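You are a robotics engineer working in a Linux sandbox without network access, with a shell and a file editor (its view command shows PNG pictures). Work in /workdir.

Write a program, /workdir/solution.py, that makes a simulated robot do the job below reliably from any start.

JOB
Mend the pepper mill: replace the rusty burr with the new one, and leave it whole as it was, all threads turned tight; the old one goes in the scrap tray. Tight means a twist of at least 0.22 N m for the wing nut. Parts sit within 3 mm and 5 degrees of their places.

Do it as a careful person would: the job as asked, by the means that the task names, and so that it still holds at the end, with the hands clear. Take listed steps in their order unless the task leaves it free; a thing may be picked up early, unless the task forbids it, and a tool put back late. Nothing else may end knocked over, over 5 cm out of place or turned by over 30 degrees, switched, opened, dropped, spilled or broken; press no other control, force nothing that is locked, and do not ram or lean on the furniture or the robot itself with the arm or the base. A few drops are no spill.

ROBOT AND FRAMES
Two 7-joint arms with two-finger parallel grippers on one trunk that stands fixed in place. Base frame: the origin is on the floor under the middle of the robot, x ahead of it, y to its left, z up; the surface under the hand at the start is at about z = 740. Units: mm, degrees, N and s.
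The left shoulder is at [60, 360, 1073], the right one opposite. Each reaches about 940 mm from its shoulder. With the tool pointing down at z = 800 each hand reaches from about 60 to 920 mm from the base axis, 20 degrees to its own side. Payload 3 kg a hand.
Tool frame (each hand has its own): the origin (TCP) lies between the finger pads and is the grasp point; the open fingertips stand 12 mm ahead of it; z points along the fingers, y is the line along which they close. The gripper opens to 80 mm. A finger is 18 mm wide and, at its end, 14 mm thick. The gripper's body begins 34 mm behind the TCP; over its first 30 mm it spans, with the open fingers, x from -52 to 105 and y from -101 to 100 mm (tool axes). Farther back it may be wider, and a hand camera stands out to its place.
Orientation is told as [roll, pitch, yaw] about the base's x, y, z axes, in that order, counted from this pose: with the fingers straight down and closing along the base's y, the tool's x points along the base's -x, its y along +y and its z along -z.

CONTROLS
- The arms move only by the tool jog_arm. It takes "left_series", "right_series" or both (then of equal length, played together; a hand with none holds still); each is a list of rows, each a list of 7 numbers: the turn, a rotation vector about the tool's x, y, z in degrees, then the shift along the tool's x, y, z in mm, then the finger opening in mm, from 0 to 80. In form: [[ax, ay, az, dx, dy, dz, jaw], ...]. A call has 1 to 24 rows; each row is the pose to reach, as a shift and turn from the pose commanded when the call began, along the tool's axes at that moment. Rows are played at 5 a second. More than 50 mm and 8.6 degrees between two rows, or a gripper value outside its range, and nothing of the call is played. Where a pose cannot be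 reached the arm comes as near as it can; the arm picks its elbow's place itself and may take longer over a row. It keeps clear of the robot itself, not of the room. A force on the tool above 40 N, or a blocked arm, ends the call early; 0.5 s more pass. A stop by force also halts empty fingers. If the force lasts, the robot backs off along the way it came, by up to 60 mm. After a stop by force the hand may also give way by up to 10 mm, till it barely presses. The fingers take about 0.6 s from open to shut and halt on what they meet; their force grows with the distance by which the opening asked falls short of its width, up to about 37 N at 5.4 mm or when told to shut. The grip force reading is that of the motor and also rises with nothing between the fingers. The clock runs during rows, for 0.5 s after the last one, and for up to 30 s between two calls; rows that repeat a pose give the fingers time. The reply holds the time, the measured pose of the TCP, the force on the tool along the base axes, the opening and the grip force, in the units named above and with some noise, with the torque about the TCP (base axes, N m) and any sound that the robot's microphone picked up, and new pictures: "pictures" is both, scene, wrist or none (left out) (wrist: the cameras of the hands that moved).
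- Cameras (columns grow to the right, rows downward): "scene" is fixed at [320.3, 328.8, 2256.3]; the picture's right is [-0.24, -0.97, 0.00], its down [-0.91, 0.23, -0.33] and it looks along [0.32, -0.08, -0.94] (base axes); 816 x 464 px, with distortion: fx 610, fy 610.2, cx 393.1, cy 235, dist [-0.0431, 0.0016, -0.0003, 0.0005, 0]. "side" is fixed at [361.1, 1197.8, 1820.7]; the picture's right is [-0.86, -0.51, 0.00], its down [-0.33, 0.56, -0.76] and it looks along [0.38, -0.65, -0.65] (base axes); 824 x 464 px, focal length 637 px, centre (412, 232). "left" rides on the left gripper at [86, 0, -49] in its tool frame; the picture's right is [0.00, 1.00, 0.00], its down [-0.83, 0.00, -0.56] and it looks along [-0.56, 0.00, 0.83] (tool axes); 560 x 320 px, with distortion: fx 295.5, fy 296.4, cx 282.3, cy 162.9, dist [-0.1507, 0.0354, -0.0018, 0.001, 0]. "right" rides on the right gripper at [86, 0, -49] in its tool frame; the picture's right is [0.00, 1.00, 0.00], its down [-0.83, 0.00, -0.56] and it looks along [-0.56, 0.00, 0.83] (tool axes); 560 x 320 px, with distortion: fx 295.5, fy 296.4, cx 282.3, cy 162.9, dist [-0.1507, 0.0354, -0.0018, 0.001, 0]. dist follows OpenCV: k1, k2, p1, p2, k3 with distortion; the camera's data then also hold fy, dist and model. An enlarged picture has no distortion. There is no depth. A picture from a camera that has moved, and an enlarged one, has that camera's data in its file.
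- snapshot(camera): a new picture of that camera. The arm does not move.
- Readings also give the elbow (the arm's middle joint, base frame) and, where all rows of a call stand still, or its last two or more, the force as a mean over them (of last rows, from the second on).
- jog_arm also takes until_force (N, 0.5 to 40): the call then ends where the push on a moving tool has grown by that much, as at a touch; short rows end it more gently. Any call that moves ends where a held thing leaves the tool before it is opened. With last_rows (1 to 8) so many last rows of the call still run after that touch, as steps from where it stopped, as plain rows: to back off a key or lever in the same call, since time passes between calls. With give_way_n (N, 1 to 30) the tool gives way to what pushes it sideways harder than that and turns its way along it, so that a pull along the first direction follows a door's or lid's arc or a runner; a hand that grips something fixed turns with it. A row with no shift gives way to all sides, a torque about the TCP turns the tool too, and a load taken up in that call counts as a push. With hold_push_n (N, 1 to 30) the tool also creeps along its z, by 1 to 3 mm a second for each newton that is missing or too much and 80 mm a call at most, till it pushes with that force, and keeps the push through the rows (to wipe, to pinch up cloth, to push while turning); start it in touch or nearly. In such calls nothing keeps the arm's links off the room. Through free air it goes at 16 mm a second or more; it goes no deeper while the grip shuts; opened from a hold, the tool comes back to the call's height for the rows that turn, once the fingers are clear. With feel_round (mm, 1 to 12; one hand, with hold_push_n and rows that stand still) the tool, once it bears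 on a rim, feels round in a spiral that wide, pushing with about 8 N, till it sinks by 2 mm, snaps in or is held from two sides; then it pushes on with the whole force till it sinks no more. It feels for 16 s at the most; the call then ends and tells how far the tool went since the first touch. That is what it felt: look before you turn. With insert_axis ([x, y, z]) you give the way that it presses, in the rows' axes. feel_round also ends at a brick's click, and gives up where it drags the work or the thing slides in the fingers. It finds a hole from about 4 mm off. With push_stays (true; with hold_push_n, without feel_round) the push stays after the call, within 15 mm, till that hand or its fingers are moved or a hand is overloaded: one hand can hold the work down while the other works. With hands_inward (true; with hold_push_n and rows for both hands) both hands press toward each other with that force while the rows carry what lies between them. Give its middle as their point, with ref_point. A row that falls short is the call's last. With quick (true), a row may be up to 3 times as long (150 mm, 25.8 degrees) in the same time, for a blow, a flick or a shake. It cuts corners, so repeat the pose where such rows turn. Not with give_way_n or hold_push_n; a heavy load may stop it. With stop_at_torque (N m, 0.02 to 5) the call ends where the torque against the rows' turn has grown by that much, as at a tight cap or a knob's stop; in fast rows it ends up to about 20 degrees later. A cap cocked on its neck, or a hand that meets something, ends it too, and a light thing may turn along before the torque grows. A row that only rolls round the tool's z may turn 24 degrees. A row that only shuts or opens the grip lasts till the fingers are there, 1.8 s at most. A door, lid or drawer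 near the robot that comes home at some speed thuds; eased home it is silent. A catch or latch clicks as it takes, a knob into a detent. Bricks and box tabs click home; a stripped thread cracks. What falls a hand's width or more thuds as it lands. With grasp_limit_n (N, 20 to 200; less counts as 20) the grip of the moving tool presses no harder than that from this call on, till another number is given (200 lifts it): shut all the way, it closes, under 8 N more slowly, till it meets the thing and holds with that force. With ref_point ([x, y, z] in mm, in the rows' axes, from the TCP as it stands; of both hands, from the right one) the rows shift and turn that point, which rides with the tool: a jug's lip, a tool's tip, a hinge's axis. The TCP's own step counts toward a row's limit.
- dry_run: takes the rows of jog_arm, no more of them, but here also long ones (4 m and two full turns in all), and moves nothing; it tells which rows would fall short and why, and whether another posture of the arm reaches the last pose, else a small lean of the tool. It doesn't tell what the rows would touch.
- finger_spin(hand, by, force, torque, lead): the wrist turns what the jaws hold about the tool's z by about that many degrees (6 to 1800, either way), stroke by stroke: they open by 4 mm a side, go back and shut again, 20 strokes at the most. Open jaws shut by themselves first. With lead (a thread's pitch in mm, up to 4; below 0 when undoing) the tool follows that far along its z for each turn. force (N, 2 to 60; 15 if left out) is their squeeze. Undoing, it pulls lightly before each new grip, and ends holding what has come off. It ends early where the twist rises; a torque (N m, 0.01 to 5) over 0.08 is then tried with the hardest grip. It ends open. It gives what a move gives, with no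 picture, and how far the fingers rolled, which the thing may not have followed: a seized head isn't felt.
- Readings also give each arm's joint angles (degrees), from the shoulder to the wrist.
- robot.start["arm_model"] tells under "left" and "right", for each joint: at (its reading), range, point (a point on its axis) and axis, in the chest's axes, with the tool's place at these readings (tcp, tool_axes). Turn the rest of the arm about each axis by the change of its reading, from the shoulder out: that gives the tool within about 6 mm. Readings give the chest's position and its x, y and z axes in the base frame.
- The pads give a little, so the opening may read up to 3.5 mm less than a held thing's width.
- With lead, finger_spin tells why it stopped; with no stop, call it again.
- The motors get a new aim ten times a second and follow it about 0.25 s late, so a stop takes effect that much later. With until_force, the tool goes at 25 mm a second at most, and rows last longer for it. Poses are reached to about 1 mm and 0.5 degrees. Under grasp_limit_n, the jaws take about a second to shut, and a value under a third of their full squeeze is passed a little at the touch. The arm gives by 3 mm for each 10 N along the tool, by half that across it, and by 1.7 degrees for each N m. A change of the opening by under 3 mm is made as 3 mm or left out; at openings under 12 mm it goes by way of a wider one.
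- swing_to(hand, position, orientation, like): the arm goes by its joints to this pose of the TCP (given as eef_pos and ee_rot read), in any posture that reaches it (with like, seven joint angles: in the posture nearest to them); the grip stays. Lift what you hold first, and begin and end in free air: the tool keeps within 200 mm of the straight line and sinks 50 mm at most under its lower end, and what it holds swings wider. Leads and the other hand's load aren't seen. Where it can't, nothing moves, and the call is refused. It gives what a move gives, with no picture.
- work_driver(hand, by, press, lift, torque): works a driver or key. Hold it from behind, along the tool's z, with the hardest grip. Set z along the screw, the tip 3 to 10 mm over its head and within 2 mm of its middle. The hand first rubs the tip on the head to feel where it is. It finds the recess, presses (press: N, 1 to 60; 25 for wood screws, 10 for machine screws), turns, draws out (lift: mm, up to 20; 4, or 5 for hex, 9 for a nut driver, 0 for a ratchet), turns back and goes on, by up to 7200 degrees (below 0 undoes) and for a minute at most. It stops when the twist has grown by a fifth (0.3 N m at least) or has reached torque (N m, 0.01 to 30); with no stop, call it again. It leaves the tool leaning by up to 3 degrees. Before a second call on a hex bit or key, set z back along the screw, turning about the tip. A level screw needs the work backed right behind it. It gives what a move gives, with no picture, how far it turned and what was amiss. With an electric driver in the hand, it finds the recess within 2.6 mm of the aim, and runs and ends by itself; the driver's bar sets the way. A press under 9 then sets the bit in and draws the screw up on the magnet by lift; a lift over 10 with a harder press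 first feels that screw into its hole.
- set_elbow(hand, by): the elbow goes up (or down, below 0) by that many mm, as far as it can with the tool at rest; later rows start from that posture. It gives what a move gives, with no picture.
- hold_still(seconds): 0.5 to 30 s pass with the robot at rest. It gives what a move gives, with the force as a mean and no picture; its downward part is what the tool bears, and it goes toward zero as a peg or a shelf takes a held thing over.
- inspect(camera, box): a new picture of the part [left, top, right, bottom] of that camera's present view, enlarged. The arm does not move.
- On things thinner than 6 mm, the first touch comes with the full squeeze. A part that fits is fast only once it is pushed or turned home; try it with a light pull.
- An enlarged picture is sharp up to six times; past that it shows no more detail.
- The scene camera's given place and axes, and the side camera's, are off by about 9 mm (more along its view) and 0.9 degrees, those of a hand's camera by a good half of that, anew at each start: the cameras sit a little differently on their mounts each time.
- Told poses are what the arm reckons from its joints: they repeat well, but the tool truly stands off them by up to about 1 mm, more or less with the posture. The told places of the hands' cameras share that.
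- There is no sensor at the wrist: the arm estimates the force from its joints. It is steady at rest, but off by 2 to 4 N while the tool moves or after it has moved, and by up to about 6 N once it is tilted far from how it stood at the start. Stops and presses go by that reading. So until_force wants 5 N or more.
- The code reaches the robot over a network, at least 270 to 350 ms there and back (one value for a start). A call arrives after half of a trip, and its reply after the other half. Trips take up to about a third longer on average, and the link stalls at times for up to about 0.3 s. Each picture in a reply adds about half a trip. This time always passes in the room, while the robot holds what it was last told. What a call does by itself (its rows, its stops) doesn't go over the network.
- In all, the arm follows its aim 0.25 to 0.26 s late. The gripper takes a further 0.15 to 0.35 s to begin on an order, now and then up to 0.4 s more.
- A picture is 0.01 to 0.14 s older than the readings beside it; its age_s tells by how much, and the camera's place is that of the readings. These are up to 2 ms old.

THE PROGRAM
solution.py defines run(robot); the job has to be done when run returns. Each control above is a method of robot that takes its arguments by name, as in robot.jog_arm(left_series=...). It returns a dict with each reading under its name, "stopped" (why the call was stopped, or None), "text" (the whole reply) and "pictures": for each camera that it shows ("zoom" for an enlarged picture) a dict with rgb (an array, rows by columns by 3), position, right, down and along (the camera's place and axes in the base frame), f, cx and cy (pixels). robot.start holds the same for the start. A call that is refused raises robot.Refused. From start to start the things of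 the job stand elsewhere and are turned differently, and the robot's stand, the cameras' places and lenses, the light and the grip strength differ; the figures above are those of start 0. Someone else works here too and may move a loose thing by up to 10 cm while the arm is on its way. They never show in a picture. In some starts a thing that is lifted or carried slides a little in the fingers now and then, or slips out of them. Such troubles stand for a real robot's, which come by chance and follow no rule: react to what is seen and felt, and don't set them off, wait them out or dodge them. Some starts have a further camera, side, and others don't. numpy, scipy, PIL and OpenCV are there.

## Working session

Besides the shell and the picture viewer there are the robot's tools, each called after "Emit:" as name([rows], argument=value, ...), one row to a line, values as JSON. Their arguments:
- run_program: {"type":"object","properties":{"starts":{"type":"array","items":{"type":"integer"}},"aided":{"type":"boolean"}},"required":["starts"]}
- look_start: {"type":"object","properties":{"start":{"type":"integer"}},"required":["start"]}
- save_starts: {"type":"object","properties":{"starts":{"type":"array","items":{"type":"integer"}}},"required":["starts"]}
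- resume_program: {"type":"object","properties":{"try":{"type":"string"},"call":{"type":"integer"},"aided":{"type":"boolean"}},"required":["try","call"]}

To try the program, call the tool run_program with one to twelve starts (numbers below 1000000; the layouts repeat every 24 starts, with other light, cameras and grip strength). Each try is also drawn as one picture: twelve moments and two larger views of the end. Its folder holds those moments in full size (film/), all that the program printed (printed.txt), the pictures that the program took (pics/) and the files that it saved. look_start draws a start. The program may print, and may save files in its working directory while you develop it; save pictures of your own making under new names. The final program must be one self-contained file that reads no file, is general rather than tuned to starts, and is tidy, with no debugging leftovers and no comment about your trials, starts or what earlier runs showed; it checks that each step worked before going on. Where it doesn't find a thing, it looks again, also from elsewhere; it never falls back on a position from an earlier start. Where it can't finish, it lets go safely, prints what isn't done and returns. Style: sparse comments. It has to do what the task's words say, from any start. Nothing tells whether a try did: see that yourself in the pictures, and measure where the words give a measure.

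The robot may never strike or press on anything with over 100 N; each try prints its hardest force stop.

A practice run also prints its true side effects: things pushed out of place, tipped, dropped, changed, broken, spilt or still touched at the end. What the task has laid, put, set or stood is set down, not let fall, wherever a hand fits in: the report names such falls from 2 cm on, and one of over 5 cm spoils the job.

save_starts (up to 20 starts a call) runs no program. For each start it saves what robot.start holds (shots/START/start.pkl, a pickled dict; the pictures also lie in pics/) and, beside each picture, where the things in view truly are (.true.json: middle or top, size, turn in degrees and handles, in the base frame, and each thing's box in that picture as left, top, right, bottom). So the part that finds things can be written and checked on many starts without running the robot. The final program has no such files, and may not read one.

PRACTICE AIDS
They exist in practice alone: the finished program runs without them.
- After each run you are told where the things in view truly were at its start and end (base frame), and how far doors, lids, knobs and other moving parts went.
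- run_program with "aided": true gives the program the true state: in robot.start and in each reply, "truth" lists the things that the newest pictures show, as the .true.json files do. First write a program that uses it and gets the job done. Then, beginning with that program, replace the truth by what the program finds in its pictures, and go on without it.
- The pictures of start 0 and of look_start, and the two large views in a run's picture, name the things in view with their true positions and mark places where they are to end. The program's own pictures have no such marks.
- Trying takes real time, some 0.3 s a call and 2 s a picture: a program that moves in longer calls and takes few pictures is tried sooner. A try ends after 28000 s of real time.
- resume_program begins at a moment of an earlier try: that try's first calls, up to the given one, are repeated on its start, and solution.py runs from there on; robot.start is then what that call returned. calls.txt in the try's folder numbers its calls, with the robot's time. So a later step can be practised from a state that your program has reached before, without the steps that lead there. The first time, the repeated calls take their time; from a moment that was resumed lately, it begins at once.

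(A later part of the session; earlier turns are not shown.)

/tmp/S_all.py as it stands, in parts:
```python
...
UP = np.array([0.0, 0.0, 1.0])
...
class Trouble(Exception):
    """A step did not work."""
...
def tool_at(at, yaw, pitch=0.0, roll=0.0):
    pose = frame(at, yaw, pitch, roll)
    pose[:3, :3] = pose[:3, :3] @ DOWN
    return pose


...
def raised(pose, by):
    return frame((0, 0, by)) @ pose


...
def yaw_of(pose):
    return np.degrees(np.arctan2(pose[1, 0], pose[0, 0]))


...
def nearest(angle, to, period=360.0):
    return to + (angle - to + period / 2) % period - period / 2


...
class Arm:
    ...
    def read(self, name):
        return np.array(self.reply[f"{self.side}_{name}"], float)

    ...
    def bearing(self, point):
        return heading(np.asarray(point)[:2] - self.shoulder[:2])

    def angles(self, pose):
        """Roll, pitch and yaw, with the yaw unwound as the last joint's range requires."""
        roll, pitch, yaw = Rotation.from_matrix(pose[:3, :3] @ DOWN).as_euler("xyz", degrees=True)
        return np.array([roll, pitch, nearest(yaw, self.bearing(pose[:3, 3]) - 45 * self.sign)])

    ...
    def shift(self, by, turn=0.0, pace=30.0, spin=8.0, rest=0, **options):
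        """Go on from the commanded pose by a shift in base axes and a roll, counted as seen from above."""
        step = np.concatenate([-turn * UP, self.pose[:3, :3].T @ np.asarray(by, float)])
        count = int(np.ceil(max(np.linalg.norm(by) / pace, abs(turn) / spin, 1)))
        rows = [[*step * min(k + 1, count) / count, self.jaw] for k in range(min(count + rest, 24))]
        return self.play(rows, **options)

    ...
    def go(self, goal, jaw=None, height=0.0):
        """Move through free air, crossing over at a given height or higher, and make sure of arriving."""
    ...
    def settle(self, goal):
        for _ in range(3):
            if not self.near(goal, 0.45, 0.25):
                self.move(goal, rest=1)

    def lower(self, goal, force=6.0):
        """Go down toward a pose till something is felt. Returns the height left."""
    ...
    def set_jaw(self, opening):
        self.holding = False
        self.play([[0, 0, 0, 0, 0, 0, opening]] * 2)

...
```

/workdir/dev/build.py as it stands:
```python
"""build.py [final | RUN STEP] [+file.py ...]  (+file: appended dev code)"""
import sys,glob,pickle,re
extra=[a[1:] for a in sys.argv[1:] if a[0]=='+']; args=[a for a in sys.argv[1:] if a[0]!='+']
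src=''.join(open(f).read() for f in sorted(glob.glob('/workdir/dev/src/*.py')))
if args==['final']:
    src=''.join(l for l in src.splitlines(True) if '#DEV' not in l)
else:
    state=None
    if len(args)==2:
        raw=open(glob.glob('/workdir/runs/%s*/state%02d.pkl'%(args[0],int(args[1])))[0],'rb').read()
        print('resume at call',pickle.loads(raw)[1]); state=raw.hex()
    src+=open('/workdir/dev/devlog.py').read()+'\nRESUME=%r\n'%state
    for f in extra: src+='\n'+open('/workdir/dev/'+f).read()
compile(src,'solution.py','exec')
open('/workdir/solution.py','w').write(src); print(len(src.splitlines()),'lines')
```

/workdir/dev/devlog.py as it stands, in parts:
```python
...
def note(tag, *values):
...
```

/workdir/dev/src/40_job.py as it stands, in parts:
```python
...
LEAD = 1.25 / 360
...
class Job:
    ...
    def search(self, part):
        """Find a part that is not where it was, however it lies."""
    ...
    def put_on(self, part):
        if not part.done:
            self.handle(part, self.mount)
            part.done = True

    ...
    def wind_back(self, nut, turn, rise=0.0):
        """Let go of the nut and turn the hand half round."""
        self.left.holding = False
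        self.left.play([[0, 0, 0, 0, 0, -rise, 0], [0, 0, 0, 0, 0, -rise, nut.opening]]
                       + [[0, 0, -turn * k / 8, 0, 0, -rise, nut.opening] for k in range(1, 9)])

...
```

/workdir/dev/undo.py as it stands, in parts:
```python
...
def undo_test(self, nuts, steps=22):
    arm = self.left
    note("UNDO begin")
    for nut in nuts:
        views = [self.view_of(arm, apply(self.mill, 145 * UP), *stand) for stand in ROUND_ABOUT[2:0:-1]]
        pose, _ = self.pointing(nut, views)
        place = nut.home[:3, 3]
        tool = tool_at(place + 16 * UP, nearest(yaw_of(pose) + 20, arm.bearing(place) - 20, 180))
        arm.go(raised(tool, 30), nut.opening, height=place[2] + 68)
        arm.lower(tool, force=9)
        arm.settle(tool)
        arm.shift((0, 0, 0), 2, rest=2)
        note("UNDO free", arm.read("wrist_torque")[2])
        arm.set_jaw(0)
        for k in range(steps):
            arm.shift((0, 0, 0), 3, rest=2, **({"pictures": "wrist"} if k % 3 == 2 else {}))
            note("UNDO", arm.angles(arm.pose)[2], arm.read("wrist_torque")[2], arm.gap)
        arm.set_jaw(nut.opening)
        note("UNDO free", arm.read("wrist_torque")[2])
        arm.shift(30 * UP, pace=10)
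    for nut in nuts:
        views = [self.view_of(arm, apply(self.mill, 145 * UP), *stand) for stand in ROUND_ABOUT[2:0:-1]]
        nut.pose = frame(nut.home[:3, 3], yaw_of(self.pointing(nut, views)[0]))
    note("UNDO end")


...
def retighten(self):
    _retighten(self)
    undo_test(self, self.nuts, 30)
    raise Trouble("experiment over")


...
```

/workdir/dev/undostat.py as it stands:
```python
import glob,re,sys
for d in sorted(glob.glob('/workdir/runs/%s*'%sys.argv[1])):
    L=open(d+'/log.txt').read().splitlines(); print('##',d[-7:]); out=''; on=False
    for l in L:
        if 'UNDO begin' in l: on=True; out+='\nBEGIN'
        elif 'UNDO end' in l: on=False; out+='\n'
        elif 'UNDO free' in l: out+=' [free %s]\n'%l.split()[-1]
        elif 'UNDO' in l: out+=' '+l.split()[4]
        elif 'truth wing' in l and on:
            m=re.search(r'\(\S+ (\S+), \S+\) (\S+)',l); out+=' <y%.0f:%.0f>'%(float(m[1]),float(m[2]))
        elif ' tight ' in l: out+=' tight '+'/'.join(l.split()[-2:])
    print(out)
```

```bash
cd /workdir && python dev/undostat.py 045
```

```text
## start51

BEGIN [free -0.22]
 -0.27 -0.23 <y180:-81> -0.15 -0.09 -0.28 <y180:-72> -0.32 -0.19 -0.30 <y180:-63> <y60:-90> -0.24 -0.28 -0.16 <y180:-54> -0.17 -0.08 0.06 <y180:-45> -0.05 -0.13 -0.21 <y180:-36> <y60:-90> -0.17 -0.26 -0.08 <y180:-28> -0.18 -0.16 -0.33 <y180:-19> -0.26 -0.21 -0.14 [free -0.14]
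 <y180:-13> <y60:-90> [free -0.09]
 -0.14 -0.08 <y60:-81> -0.12 -0.18 -0.06 <y60:-72> -0.28 -0.15 -0.08 <y180:-13> <y60:-63> -0.10 -0.26 -0.19 <y60:-54> -0.24 -0.07 -0.14 <y60:-45> -0.09 -0.12 0.03 <y180:-13> <y60:-36> 0.00 -0.06 -0.12 <y60:-27> -0.09 -0.15 -0.10 <y60:-18> -0.13 -0.22 -0.13 [free -0.11]
 <y180:-13> <y60:-12>
 tight 0.34/-0.25 tight 1.32/-0.06 tight 0.32/-0.18 tight 1.04/-0.24 tight 0.99/-0.20 tight 0.96/-0.22
BEGIN <y180:95> <y60:-177> [free -0.11]
 -0.19 -0.30 -0.22 -0.45 -0.73 <y180:99> <y60:-176> -0.91 -1.02 -0.82 <y180:107> -0.84 -0.79 -0.79 <y180:116> -0.75 -0.88 -0.89 <y180:125> <y60:-176> -1.01 -1.03 -1.06 <y180:134> -1.13 -1.13 -1.01 <y180:143> -0.99 -0.98 -0.85 <y180:153> <y60:-176> -0.86 -0.80 -0.80 <y180:162> -0.95 -0.88 -0.86 <y180:171> -0.74 [free -0.10]
 [free -0.40]
 -0.54 -0.55 -0.48 -0.65 -0.93 <y60:-175> -1.33 -1.28 -1.26 <y60:-174> -1.51 -1.60 -1.72 <y60:-170> -1.73 -1.82 -1.82 <y180:171> <y60:-163> -1.76 -1.81 -1.74 <y60:-155> -1.93 -1.66 -1.60 <y60:-146> -1.52 -1.36 -1.46 <y180:171> <y60:-136> -1.63 -1.44 -1.34 <y60:-126> -1.32 -1.40 -1.38 <y60:-117> -1.40 [free -0.21]
 <y180:171>

## start56

BEGIN [free 0.05]
 0.16 0.12 <y180:-82> 0.14 0.15 0.06 <y180:-73> -0.05 0.00 0.02 <y180:-63> <y60:-90> 0.10 0.07 0.09 <y180:-54> 0.16 0.10 0.18 <y180:-46> 0.17 0.08 0.12 <y180:-36> <y60:-90> 0.10 0.03 -0.03 <y180:-27> -0.15 -0.17 -0.15 <y180:-18> -0.19 -0.02 0.05 [free 0.03]
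 <y180:-12> <y60:-90> [free 0.13]
 -0.02 -0.05 <y60:-81> -0.01 0.15 0.11 <y60:-72> 0.07 0.06 0.11 <y180:-12> <y60:-63> 0.12 0.24 0.23 <y60:-55> 0.16 0.05 -0.04 <y60:-46> 0.06 0.09 0.06 <y180:-12> <y60:-37> 0.09 0.14 0.09 <y60:-28> 0.08 0.13 0.23 <y60:-19> 0.16 0.05 0.01 [free 0.00]
 <y180:-12> <y60:-13>
 tight 0.72/0.21 tight 1.01/-0.08 tight 0.41/-0.03 tight 0.82/0.03 tight 1.23/-0.13 tight 0.97/0.10
BEGIN <y180:154> <y60:-171> [free -0.05]
 -0.16 -0.23 <y180:156> -0.25 -0.31 -0.40 <y180:162> -0.42 -0.28 -0.31 <y180:171> <y60:-171> -0.42 -0.54 -0.63 <y180:179> -0.60 -0.69 -0.53 <y180:-172> -0.51 -0.62 -0.42 <y180:-163> <y60:-171> -0.37 -0.31 -0.41 <y180:-154> -0.52 -0.49 -0.50 <y180:-144> -0.38 -0.34 -0.48 <y180:-135> <y60:-171> -0.47 -0.37 -0.34 <y180:-126> -0.24 [free 0.25]
 [free 0.01]
 -0.19 -0.18 <y60:-170> -0.18 -0.53 -0.89 <y60:-168> -0.86 -1.16 -1.04 <y60:-162> -1.02 -1.12 -1.12 <y180:-126> <y60:-154> -1.06 -0.85 -1.00 <y60:-144> -1.08 -0.90 -1.00 <y60:-135> -0.99 -0.85 -1.03 <y180:-126> <y60:-124> -1.02 -0.91 -0.89 <y60:-114> -0.91 -0.58 -0.57 <y60:-103> -0.65 -0.79 -0.77 <y180:-126> <y60:-98> -0.80 [free -0.15]


## start71

BEGIN [free -0.09]
 -0.08 -0.10 <y60:-81> -0.12 -0.20 -0.13 <y60:-72> -0.18 -0.10 -0.12 <y180:-90> <y60:-63> -0.21 -0.25 -0.11 <y60:-54> -0.11 -0.07 -0.15 <y60:-45> -0.16 -0.23 0.00 <y180:-90> <y60:-36> -0.10 -0.17 -0.14 <y60:-27> -0.19 -0.07 -0.30 <y60:-18> -0.18 -0.40 -0.10 [free -0.07]
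 <y180:-90> <y60:-12> [free 0.00]
 0.00 0.02 <y180:-81> -0.05 -0.05 -0.06 <y180:-72> -0.08 0.04 -0.06 <y180:-63> <y60:-12> 0.20 0.03 0.00 <y180:-54> -0.06 -0.12 -0.19 <y180:-46> -0.06 -0.12 -0.15 <y180:-37> <y60:-12> -0.13 0.03 -0.11 <y180:-28> 0.01 -0.05 -0.23 <y180:-19> -0.07 0.00 0.05 [free 0.03]
 <y180:-12> <y60:-12>
 tight 0.72/-0.31 tight 0.26/-0.14 tight 0.34/-0.35 tight 1.07/-0.15 tight 0.40/-0.24 tight 0.63/-0.27
BEGIN <y180:148> <y60:-3> [free -0.25]
 -0.50 -0.63 <y180:149> -0.61 -0.66 -0.90 <y180:153> <y60:-2> -0.84 -0.85 -0.91 <y180:162> -0.73 -0.73 -0.84 <y180:170> -0.96 -1.08 -1.05 <y180:179> <y60:-2> -0.95 -0.94 -0.89 <y180:-173> -1.03 -0.89 -0.93 <y180:-163> <y60:-2> -0.96 -0.92 -1.02 <y180:-154> -0.88 -0.78 -0.78 <y180:-145> -0.83 -1.09 -1.03 <y180:-136> <y60:-2> -1.08 [free -0.47]
 [free -0.22]
 -0.48 -0.25 -0.33 -0.68 -0.94 <y60:-1> -1.19 -1.30 -1.56 <y60:1> -1.61 -1.59 -1.61 <y180:-136> <y60:6> -1.58 -1.66 -1.54 <y60:13> -1.49 -1.45 -1.76 <y60:21> -1.54 -1.56 -1.38 <y180:-136> <y60:30> -1.64 -1.53 -1.55 <y60:39> -1.54 -1.41 -1.46 <y60:49> -1.42 -1.51 -1.34 <y180:-136> <y60:59> -1.32 [free -0.47]
 <y60:60>
```

```bash
cd /workdir && python - <<'E'
import glob,re
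for d in sorted(glob.glob('/workdir/runs/045*'))[:3]:
    L=open(d+'/log.txt').read().splitlines(); print('##',d[-7:])
    for y in ('180','60'):
        out='';last=None
        for l in L:
            if 'UNDO begin' in l: out+='\n  BEGIN'; last=None
            m=re.search(r'truth wing nut \(\S+ (\S+), (\S+)\) (\S+) (\S+) \((\S+), (\S+)\)',l)
            if m and abs(float(m[1])-float(y))<2:
                k=(m[2],m[5],m[6],m[4])
                if k!=last: out+=' [yaw %.0f z%.0f %.0f..%.0f t%s]'%(float(m[3]),float(m[2]),float(m[5]),float(m[6]),m[4]); last=k
        print(y,out)
    print([l[20:] for l in L if 'truth red' in l][-6:])
E
cat shots/0/pics/000_left.true.json | head -c 2500
```

```text
## start51
180  [yaw -90 z892 882..903 t0]
  BEGIN [yaw -81 z892 882..903 t0] [yaw -63 z893 882..903 t0] [yaw 86 z916 906..927 t0] [yaw 97 z893 882..903 t0]
  BEGIN [yaw 95 z893 882..903 t0]
60  [yaw -90 z892 882..903 t0]
  BEGIN [yaw -90 z892 882..903 t0] [yaw -63 z893 882..903 t0] [yaw 76 z916 906..927 t0] [yaw -177 z892 881..902 t0]
  BEGIN [yaw -177 z892 881..902 t0] [yaw -146 z892 881..903 t0]
['uth red bridge (801.0, 119.0, 883.0) -90.00 1 (871.0, 896.0)', 'uth red bridge (801.0, 119.0, 883.0) -90.00 0 (871.0, 894.0)', 'uth red bridge (800.0, 119.0, 883.0) -90.00 0 (871.0, 894.0)', 'uth red bridge (800.0, 119.0, 883.0) -89.00 0 (871.0, 894.0)', 'uth red bridge (800.0, 119.0, 883.0) -90.00 0 (871.0, 894.0)', 'uth red bridge (799.0, 119.0, 883.0) -90.00 0 (871.0, 894.0)']
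## start56
180  [yaw -90 z892 882..903 t0]
  BEGIN [yaw -82 z892 882..903 t0] [yaw -63 z893 882..903 t0] [yaw 86 z912 901..923 t2] [yaw 169 z893 882..903 t0]
  BEGIN [yaw 154 z893 882..903 t0] [yaw -154 z893 882..904 t0]
60  [yaw -90 z892 882..903 t0]
  BEGIN [yaw -90 z892 882..903 t0] [yaw -63 z893 882..903 t0] [yaw 77 z915 904..925 t1] [yaw -171 z892 881..902 t0]
  BEGIN [yaw -171 z892 881..902 t0] [yaw -171 z892 881..902 t1] [yaw -168 z892 881..902 t0] [yaw -124 z892 881..903 t0]
['uth red bridge (800.0, 119.0, 883.0) -89.00 0 (871.0, 894.0)', 'uth red bridge (800.0, 119.0, 883.0) -89.00 0 (871.0, 895.0)', 'uth red bridge (800.0, 119.0, 883.0) -89.00 1 (871.0, 895.0)', 'uth red bridge (800.0, 119.0, 883.0) -90.00 1 (871.0, 895.0)', 'uth red bridge (799.0, 119.0, 883.0) -90.00 1 (871.0, 895.0)', 'uth red bridge (799.0, 119.0, 883.0) -90.00 0 (871.0, 895.0)']
## start71
180  [yaw -90 z892 882..903 t0]
  BEGIN [yaw -90 z892 882..903 t0] [yaw -63 z893 882..903 t0] [yaw 85 z915 904..926 t2] [yaw -118 z893 882..904 t0]
  BEGIN [yaw 148 z893 882..903 t0] [yaw -163 z893 882..904 t0]
60  [yaw -90 z892 882..903 t0]
  BEGIN [yaw -81 z892 882..903 t0] [yaw -63 z893 882..903 t0] [yaw -1 z892 881..902 t1]
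  BEGIN [yaw -3 z892 881..902 t0] [yaw -2 z892 881..902 t1] [yaw 21 z892 881..902 t0] [yaw 30 z892 881..902 t1] [yaw 39 z892 881..902 t0] [yaw 49 z892 881..903 t0]
['uth red bridge (801.0, 119.0, 883.0) -90.00 1 (871.0, 895.0)', 'uth red bridge (801.0, 119.0, 883.0) -90.00 0 (871.0, 894.0)', 'uth red bridge (800.0, 119.0, 883.0) -89.00 0 (871.0, 894.0)', 'uth red bridge (800.0, 119.0, 883.0) -89.00 0 (871.0, 895.0)', 'uth red bridge (800.0, 119.0, 883.0) -89.00 1 (871.0, 895.0)', 'uth red bridge (799.0, 119.0, 883.0) -90.00 1 (871.0, 895.0)']
```

```bash
cd /workdir
cat > dev/bare.py <<'E'
# DEV: twist against depth on the bare stud (block y > -30), or on the untouched mill
_take_off = Job.take_off


def probe(self, nut, strokes, sense=-1):
    arm = self.left
    for stroke in range(strokes):
        arm.shift((0, 0, 0), 0, rest=2)
        note("UNDO free", arm.read("wrist_torque")[2])
        arm.set_jaw(0)
        high = False
        for k in range(18):
            arm.shift(sense * LEAD * 10 * UP, sense * 10, spin=5, rest=2, **({"pictures": "wrist"} if k % 2 else {}))
            note("UNDO", arm.angles(arm.pose)[2], arm.read("wrist_torque")[2], arm.gap)
            if abs(arm.read("wrist_torque")[2]) > 1.5:
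                high = True
                break
        if high:
            arm.set_jaw(nut.opening)
            note("UNDO free", arm.read("wrist_torque")[2])
            return
        self.wind_back(nut, -sense * 180)


def screw(self, nut):
    arm = self.left
    arm.set_jaw(nut.opening)
    arm.settle(tool_at(nut.home[:3, 3] + 23 * UP, arm.angles(arm.pose)[2]))
    arm.set_jaw(0)
    arm.shift(-UP)
    for _ in range(self.strokes - 2):
        self.stroke(-180, stop_at_torque=0.7)
        self.wind_back(nut, 180)
    note("UNDO begin")
    probe(self, nut, 6)
    raise Trouble("experiment over")


def take_off(self, part):
    _take_off(self, part)
    arm = self.left
    if part is self.crank and self.block[1, 3] < -30:
        note("UNDO begin")
        nut = self.nuts[0]
        place = nut.home[:3, 3]
        tool = tool_at(place + 15.5 * UP, nearest(yaw_of(nut.pose), arm.bearing(place) + 90, 180))
        arm.go(raised(tool, 30), nut.opening, height=place[2] + 68)
        arm.lower(tool, force=9)
        arm.settle(tool)
        probe(self, nut, 3)
        raise Trouble("experiment over")
    if part is self.bridge:
        self.put_on(self.nuts[0])


Job.take_off, Job.screw = take_off, screw
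E
python dev/build.py +bare.py; cat > dev/undostat.py <<'E'
import glob,re,sys
for d in sorted(glob.glob('/workdir/runs/%s*'%sys.argv[1])):
    L=open(d+'/log.txt').read().splitlines(); print('##',d[-7:]); out=''; on=False
    for l in L:
        if 'UNDO begin' in l: on=True; out+='\nBEGIN'
        elif 'UNDO end' in l: on=False; out+='\n'
        elif 'UNDO free' in l: out+=' [free %s]\n'%l.split()[-1]
        elif 'UNDO' in l: out+=' '+l.split()[4]
        elif 'SOUND' in l: out+=' '+l[12:]
        elif 'truth wing' in l and on:
            m=re.search(r'\(\S+ (\S+), (\S+)\) (\S+) (\S+) \((\S+), (\S+)\)',l)
            if abs(float(m[1])-120)<65: out+=' <%s %.0f z%.0f/%.0f/%.0f>'%('N' if float(m[1])>120 else 'F',float(m[3]),float(m[5])-880,float(m[2])-890,float(m[6])-900)
        elif ' tight ' in l: out+=' tight '+'/'.join(l.split()[-2:])
    print(out)
E
```

```text
1823 lines
```

Emit:
run_program(starts=[51,71,56,53], aided=true)

```text
start 51: the program ran to its end; ended at 760 s after 330 calls; force stops 4, the hardest at 59 N; side effects: none; picture: runs/046_start51/film.png
truly, at the start (base frame, mm): burr middle [681.0, -22.0, 813.0], turned -75.0 degrees; green hopper middle [800.0, 120.0, 840.0], turned -90.0 degrees; red bridge middle [800.0, 120.0, 883.0], turned -90.0 degrees; crank middle [833.0, 101.0, 927.0], turned -30.0 degrees; wing nut middle [800.0, 180.0, 892.0], turned -90.0 degrees; wing nut middle [800.0, 60.0, 892.0], turned -90.0 degrees; rusty burr middle [800.0, 120.0, 861.0], turned -90.0 degrees; scrap tray top [820.0, -195.0, 744.0], turned -90.0 degrees
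truly, at the end (base frame, mm): burr middle [681.0, -22.0, 813.0], turned -75.0 degrees; green hopper middle [800.0, 120.0, 840.0], turned -89.0 degrees; red bridge middle [630.0, 250.0, 751.0], turned -91.0 degrees; crank middle [700.0, 570.0, 757.0], turned 28.0 degrees; wing nut middle [800.0, 180.0, 893.0], turned 122.0 degrees; wing nut middle [640.0, 390.0, 750.0], turned -10.0 degrees; rusty burr middle [800.0, 120.0, 861.0], turned -90.0 degrees; scrap tray top [820.0, -195.0, 744.0], turned -90.0 degrees
Stopped: experiment over. Not done: take off the bridge; take off the hopper; clear the base; lay the rusty burr in the tray; put in the new burr; put on the hopper; put on the bridge; screw on the first wing nut; screw on the second wing nut; tighten both wing nuts fully; put on the crank.

start 71: the program ran to its end; ended at 191 s after 82 calls; force stops 0; side effects: none; picture: runs/046_start71/film.png
truly, at the start (base frame, mm): burr middle [732.0, -52.0, 813.0], turned -80.0 degrees; green hopper middle [800.0, 120.0, 840.0], turned -90.0 degrees; red bridge middle [800.0, 120.0, 883.0], turned -90.0 degrees; crank middle [833.0, 101.0, 927.0], turned -30.0 degrees; wing nut middle [800.0, 180.0, 892.0], turned -90.0 degrees; wing nut middle [800.0, 60.0, 892.0], turned -90.0 degrees; rusty burr middle [800.0, 120.0, 861.0], turned -90.0 degrees; scrap tray top [820.0, -195.0, 744.0], turned -90.0 degrees
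truly, at the end (base frame, mm): burr middle [732.0, -52.0, 813.0], turned -80.0 degrees; green hopper middle [800.0, 120.0, 840.0], turned -90.0 degrees; red bridge middle [800.0, 120.0, 883.0], turned -90.0 degrees; crank middle [701.0, 570.0, 757.0], turned 27.0 degrees; wing nut middle [800.0, 180.0, 892.0], turned 105.0 degrees; wing nut middle [800.0, 60.0, 892.0], turned -90.0 degrees; rusty burr middle [800.0, 120.0, 861.0], turned -90.0 degrees; scrap tray top [820.0, -195.0, 744.0], turned -90.0 degrees
Stopped: experiment over. Not done: take off the crank; take off the first wing nut; take off the second wing nut; take off the bridge; take off the hopper; clear the base; lay the rusty burr in the tray; put in the new burr; put on the hopper; put on the bridge; screw on the first wing nut; screw on the second wing nut; tighten both wing nuts fully; put on the crank.

start 56: the program ran to its end; ended at 801 s after 324 calls; force stops 0; side effects: none; picture: runs/046_start56/film.png
truly, at the start (base frame, mm): burr middle [700.0, -9.0, 813.0], turned -122.0 degrees; green hopper middle [800.0, 120.0, 840.0], turned -90.0 degrees; red bridge middle [800.0, 120.0, 883.0], turned -90.0 degrees; crank middle [833.0, 101.0, 927.0], turned -30.0 degrees; wing nut middle [800.0, 180.0, 892.0], turned -90.0 degrees; wing nut middle [800.0, 60.0, 892.0], turned -90.0 degrees; rusty burr middle [800.0, 120.0, 861.0], turned -90.0 degrees; scrap tray top [820.0, -195.0, 744.0], turned -90.0 degrees
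truly, at the end (base frame, mm): burr middle [700.0, -9.0, 813.0], turned -122.0 degrees; green hopper middle [800.0, 120.0, 840.0], turned -90.0 degrees; red bridge middle [630.0, 249.0, 751.0], turned -91.0 degrees; crank middle [700.0, 570.0, 757.0], turned 28.0 degrees; wing nut middle [800.0, 180.0, 892.0], turned -94.0 degrees; wing nut middle [636.0, 391.0, 750.0], turned 30.0 degrees; rusty burr middle [799.0, 120.0, 861.0], turned -90.0 degrees; scrap tray top [820.0, -195.0, 744.0], turned -90.0 degrees
Stopped: experiment over. Not done: take off the bridge; take off the hopper; clear the base; lay the rusty burr in the tray; put in the new burr; put on the hopper; put on the bridge; screw on the first wing nut; screw on the second wing nut; tighten both wing nuts fully; put on the crank.

start 53: the program ran to its end; ended at 191 s after 81 calls; force stops 0; side effects: none; picture: runs/046_start53/film.png
truly, at the start (base frame, mm): burr middle [751.0, -54.0, 813.0], turned -115.0 degrees; green hopper middle [800.0, 120.0, 840.0], turned -90.0 degrees; red bridge middle [800.0, 120.0, 883.0], turned -90.0 degrees; crank middle [833.0, 101.0, 927.0], turned -30.0 degrees; wing nut middle [800.0, 180.0, 892.0], turned -90.0 degrees; wing nut middle [800.0, 60.0, 892.0], turned -90.0 degrees; rusty burr middle [800.0, 120.0, 861.0], turned -90.0 degrees; scrap tray top [820.0, -195.0, 744.0], turned -90.0 degrees
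truly, at the end (base frame, mm): burr middle [751.0, -54.0, 813.0], turned -115.0 degrees; green hopper middle [800.0, 120.0, 840.0], turned -90.0 degrees; red bridge middle [799.0, 120.0, 883.0], turned -90.0 degrees; crank middle [700.0, 570.0, 757.0], turned 28.0 degrees; wing nut middle [800.0, 180.0, 892.0], turned 113.0 degrees; wing nut middle [800.0, 60.0, 892.0], turned -90.0 degrees; rusty burr middle [799.0, 120.0, 861.0], turned -90.0 degrees; scrap tray top [820.0, -195.0, 744.0], turned -90.0 degrees
Stopped: experiment over. Not done: take off the crank; take off the first wing nut; take off the second wing nut; take off the bridge; take off the hopper; clear the base; lay the rusty burr in the tray; put in the new burr; put on the hopper; put on the bridge; screw on the first wing nut; screw on the second wing nut; tighten both wing nuts fully; put on the crank.
```

```bash
cd /workdir && python dev/undostat.py 046 | head -150
```

```text
## start51

BEGIN [free -0.11]
 -0.17 <N 43 z3/4/4> -0.18 0.00 <N 23 z3/4/4> -0.09 -0.01 <N 3 z3/3/4> -0.07 -0.17 <N -16 z3/3/4> -0.09 -0.14 <N -37 z3/3/4> -0.21 -0.28 <N -57 z3/3/4> -0.26 -0.13 <N -77 z3/3/4> -0.10 -0.18 <N -96 z3/3/4> -0.12 -0.14 <N -117 z3/3/4> -0.15 [free -0.19]
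 -0.14 <N -137 z2/3/3> -0.19 -0.21 <N -156 z2/3/3> -0.20 -0.16 <N -176 z2/3/3> -0.25 -0.20 <N 164 z2/3/3> -0.12 -0.04 <N 144 z2/3/3> -0.21 -0.13 <N 124 z2/3/3> -0.24 -0.04 <N 104 z2/3/3> -0.20 -0.15 <N 84 z2/3/3> -0.31 -0.04 <N 69 z2/2/3> -0.02 [free -0.07]
 -0.13 -0.44 -0.30 -0.33 -0.05 <N 63 z2/2/3> 0.86 1.48 0.62 0.51 0.58 -0.26 <N 64 z2/2/3> 0.06 -0.03 -0.12 -0.08 -0.04 0.08 -0.05 [free -0.19]
 -0.24 0.07 -0.32 -0.20 -0.21 -0.19 -0.17 -0.28 -0.22 -0.26 -0.14 -0.12 -0.17 -0.02 -0.20 -0.01 0.01 0.01 [free -0.97]
 -0.52 <N -126 z3/3/4> -0.40 -0.22 <N -140 z2/3/4> -0.20 -0.14 <N -148 z2/3/3> -0.19 -0.22 <N -150 z2/3/3> -0.35 -0.25 <N -167 z2/3/3> -0.25 -0.06 <N 175 z2/3/3> 0.06 0.24 <N 156 z2/3/3> 0.14 0.16 <N 142 z2/3/3> 0.04 0.00 <N 140 z2/3/3> -0.07 [free -0.08]
 -0.11 <N -79 z3/3/4> -0.04 -0.10 <N -100 z3/3/4> -0.17 -0.01 <N -120 z3/3/4> 0.09 0.17 <N -140 z2/3/3> 0.02 0.11 <N -160 z2/3/3> 0.13 0.19 <N -180 z2/3/3> -0.01 -0.03 <N 162 z2/3/3> -0.03 -0.03 <N 143 z2/3/3> 0.08 -0.04 <N 122 z2/3/3> -0.07
## start53

BEGIN [free 0.12]
 0.13 <N -93 z2/2/3> 0.01 0.17 <N -106 z2/2/3> 0.05 0.18 <N -124 z2/2/3> <F -90 z2/2/3> 0.32 0.31 <N -139 z2/2/3> 0.39 0.29 <N -158 z2/2/3> 0.41 0.57 <N -176 z2/2/3> <F -90 z2/2/3> 0.64 0.69 <N 165 z2/2/3> 0.73 0.86 <N 147 z2/2/3> 1.10 1.17 <N 128 z2/2/3> <F -90 z2/2/3> 1.28 [free 0.12]
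 1.41 <N 114 z1/2/3> 1.53 [free 0.20]
 <N 113 z1/2/3>
## start56
 SOUND heard: thud SOUND heard: thud
BEGIN [free 0.24]
 -0.08 <N -112 z3/4/4> 0.00 -0.10 <N -132 z3/4/4> -0.13 0.00 <N -152 z3/3/4> 0.02 0.35 <N -172 z3/3/4> -0.22 -0.14 <N 168 z3/3/4> 0.00 0.04 <N 148 z3/3/4> 0.04 -0.08 <N 128 z3/3/4> -0.03 0.17 <N 108 z3/3/4> 0.04 0.15 <N 89 z3/3/4> 0.09 [free -0.01]
 -0.09 <N 69 z2/3/4> -0.10 0.12 <N 50 z2/3/3> 0.19 -0.16 <N 30 z2/3/3> 0.00 -0.10 <N 10 z2/3/3> 0.03 0.14 <N -10 z2/3/3> 0.10 -0.07 <N -30 z2/3/3> -0.03 0.05 <N -49 z2/3/3> 0.04 -0.21 <N -69 z2/3/3> 0.00 0.06 <N -73 z2/3/3> -0.10 [free -0.03]
 0.07 <N -88 z2/2/3> 0.34 0.31 <N -94 z2/2/3> 1.49 1.96 [free -0.04]

## start71

BEGIN [free 0.06]
 -0.03 <N -92 z2/2/3> -0.12 -0.21 <N -106 z2/2/3> -0.06 -0.18 <N -123 z2/2/3> <F -90 z2/2/3> -0.09 -0.04 <N -139 z2/2/3> -0.02 0.26 <N -157 z2/2/3> 0.21 0.43 <N -176 z2/2/3> <F -90 z2/2/3> 0.55 0.51 <N 165 z2/2/3> 0.63 0.66 <N 148 z2/2/3> 0.66 0.84 <N 132 z2/2/3> <F -90 z2/2/3> 0.85 [free 0.00]
 0.90 <N 116 z1/2/3> 1.15 1.40 <N 105 z1/2/3> 2.00 [free -0.14]
```

```bash
cd /workdir && wc -l dev/src/* && cat dev/bare.py
```

```text
   85 dev/src/00_head.py
  135 dev/src/10_shapes.py
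  357 dev/src/20_vision.py
  203 dev/src/30_arm.py
  905 dev/src/40_job.py
 1685 total
# DEV: twist against depth on the bare stud (block y > -30), or on the untouched mill
_take_off = Job.take_off


def probe(self, nut, strokes, sense=-1):
    arm = self.left
    for stroke in range(strokes):
        arm.shift((0, 0, 0), 0, rest=2)
        note("UNDO free", arm.read("wrist_torque")[2])
        arm.set_jaw(0)
        high = False
        for k in range(18):
            arm.shift(sense * LEAD * 10 * UP, sense * 10, spin=5, rest=2, **({"pictures": "wrist"} if k % 2 else {}))
            note("UNDO", arm.angles(arm.pose)[2], arm.read("wrist_torque")[2], arm.gap)
            if abs(arm.read("wrist_torque")[2]) > 1.5:
                high = True
                break
        if high:
            arm.set_jaw(nut.opening)
            note("UNDO free", arm.read("wrist_torque")[2])
            return
        self.wind_back(nut, -sense * 180)


def screw(self, nut):
    arm = self.left
    arm.set_jaw(nut.opening)
    arm.settle(tool_at(nut.home[:3, 3] + 23 * UP, arm.angles(arm.pose)[2]))
    arm.set_jaw(0)
    arm.shift(-UP)
    for _ in range(self.strokes - 2):
        self.stroke(-180, stop_at_torque=0.7)
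        self.wind_back(nut, 180)
    note("UNDO begin")
    probe(self, nut, 6)
    raise Trouble("experiment over")


def take_off(self, part):
    _take_off(self, part)
    arm = self.left
    if part is self.crank and self.block[1, 3] < -30:
        note("UNDO begin")
        nut = self.nuts[0]
        place = nut.home[:3, 3]
        tool = tool_at(place + 15.5 * UP, nearest(yaw_of(nut.pose), arm.bearing(place) + 90, 180))
        arm.go(raised(tool, 30), nut.opening, height=place[2] + 68)
        arm.lower(tool, force=9)
        arm.settle(tool)
        probe(self, nut, 3)
        raise Trouble("experiment over")
    if part is self.bridge:
        self.put_on(self.nuts[0])


Job.take_off, Job.screw = take_off, screw
```

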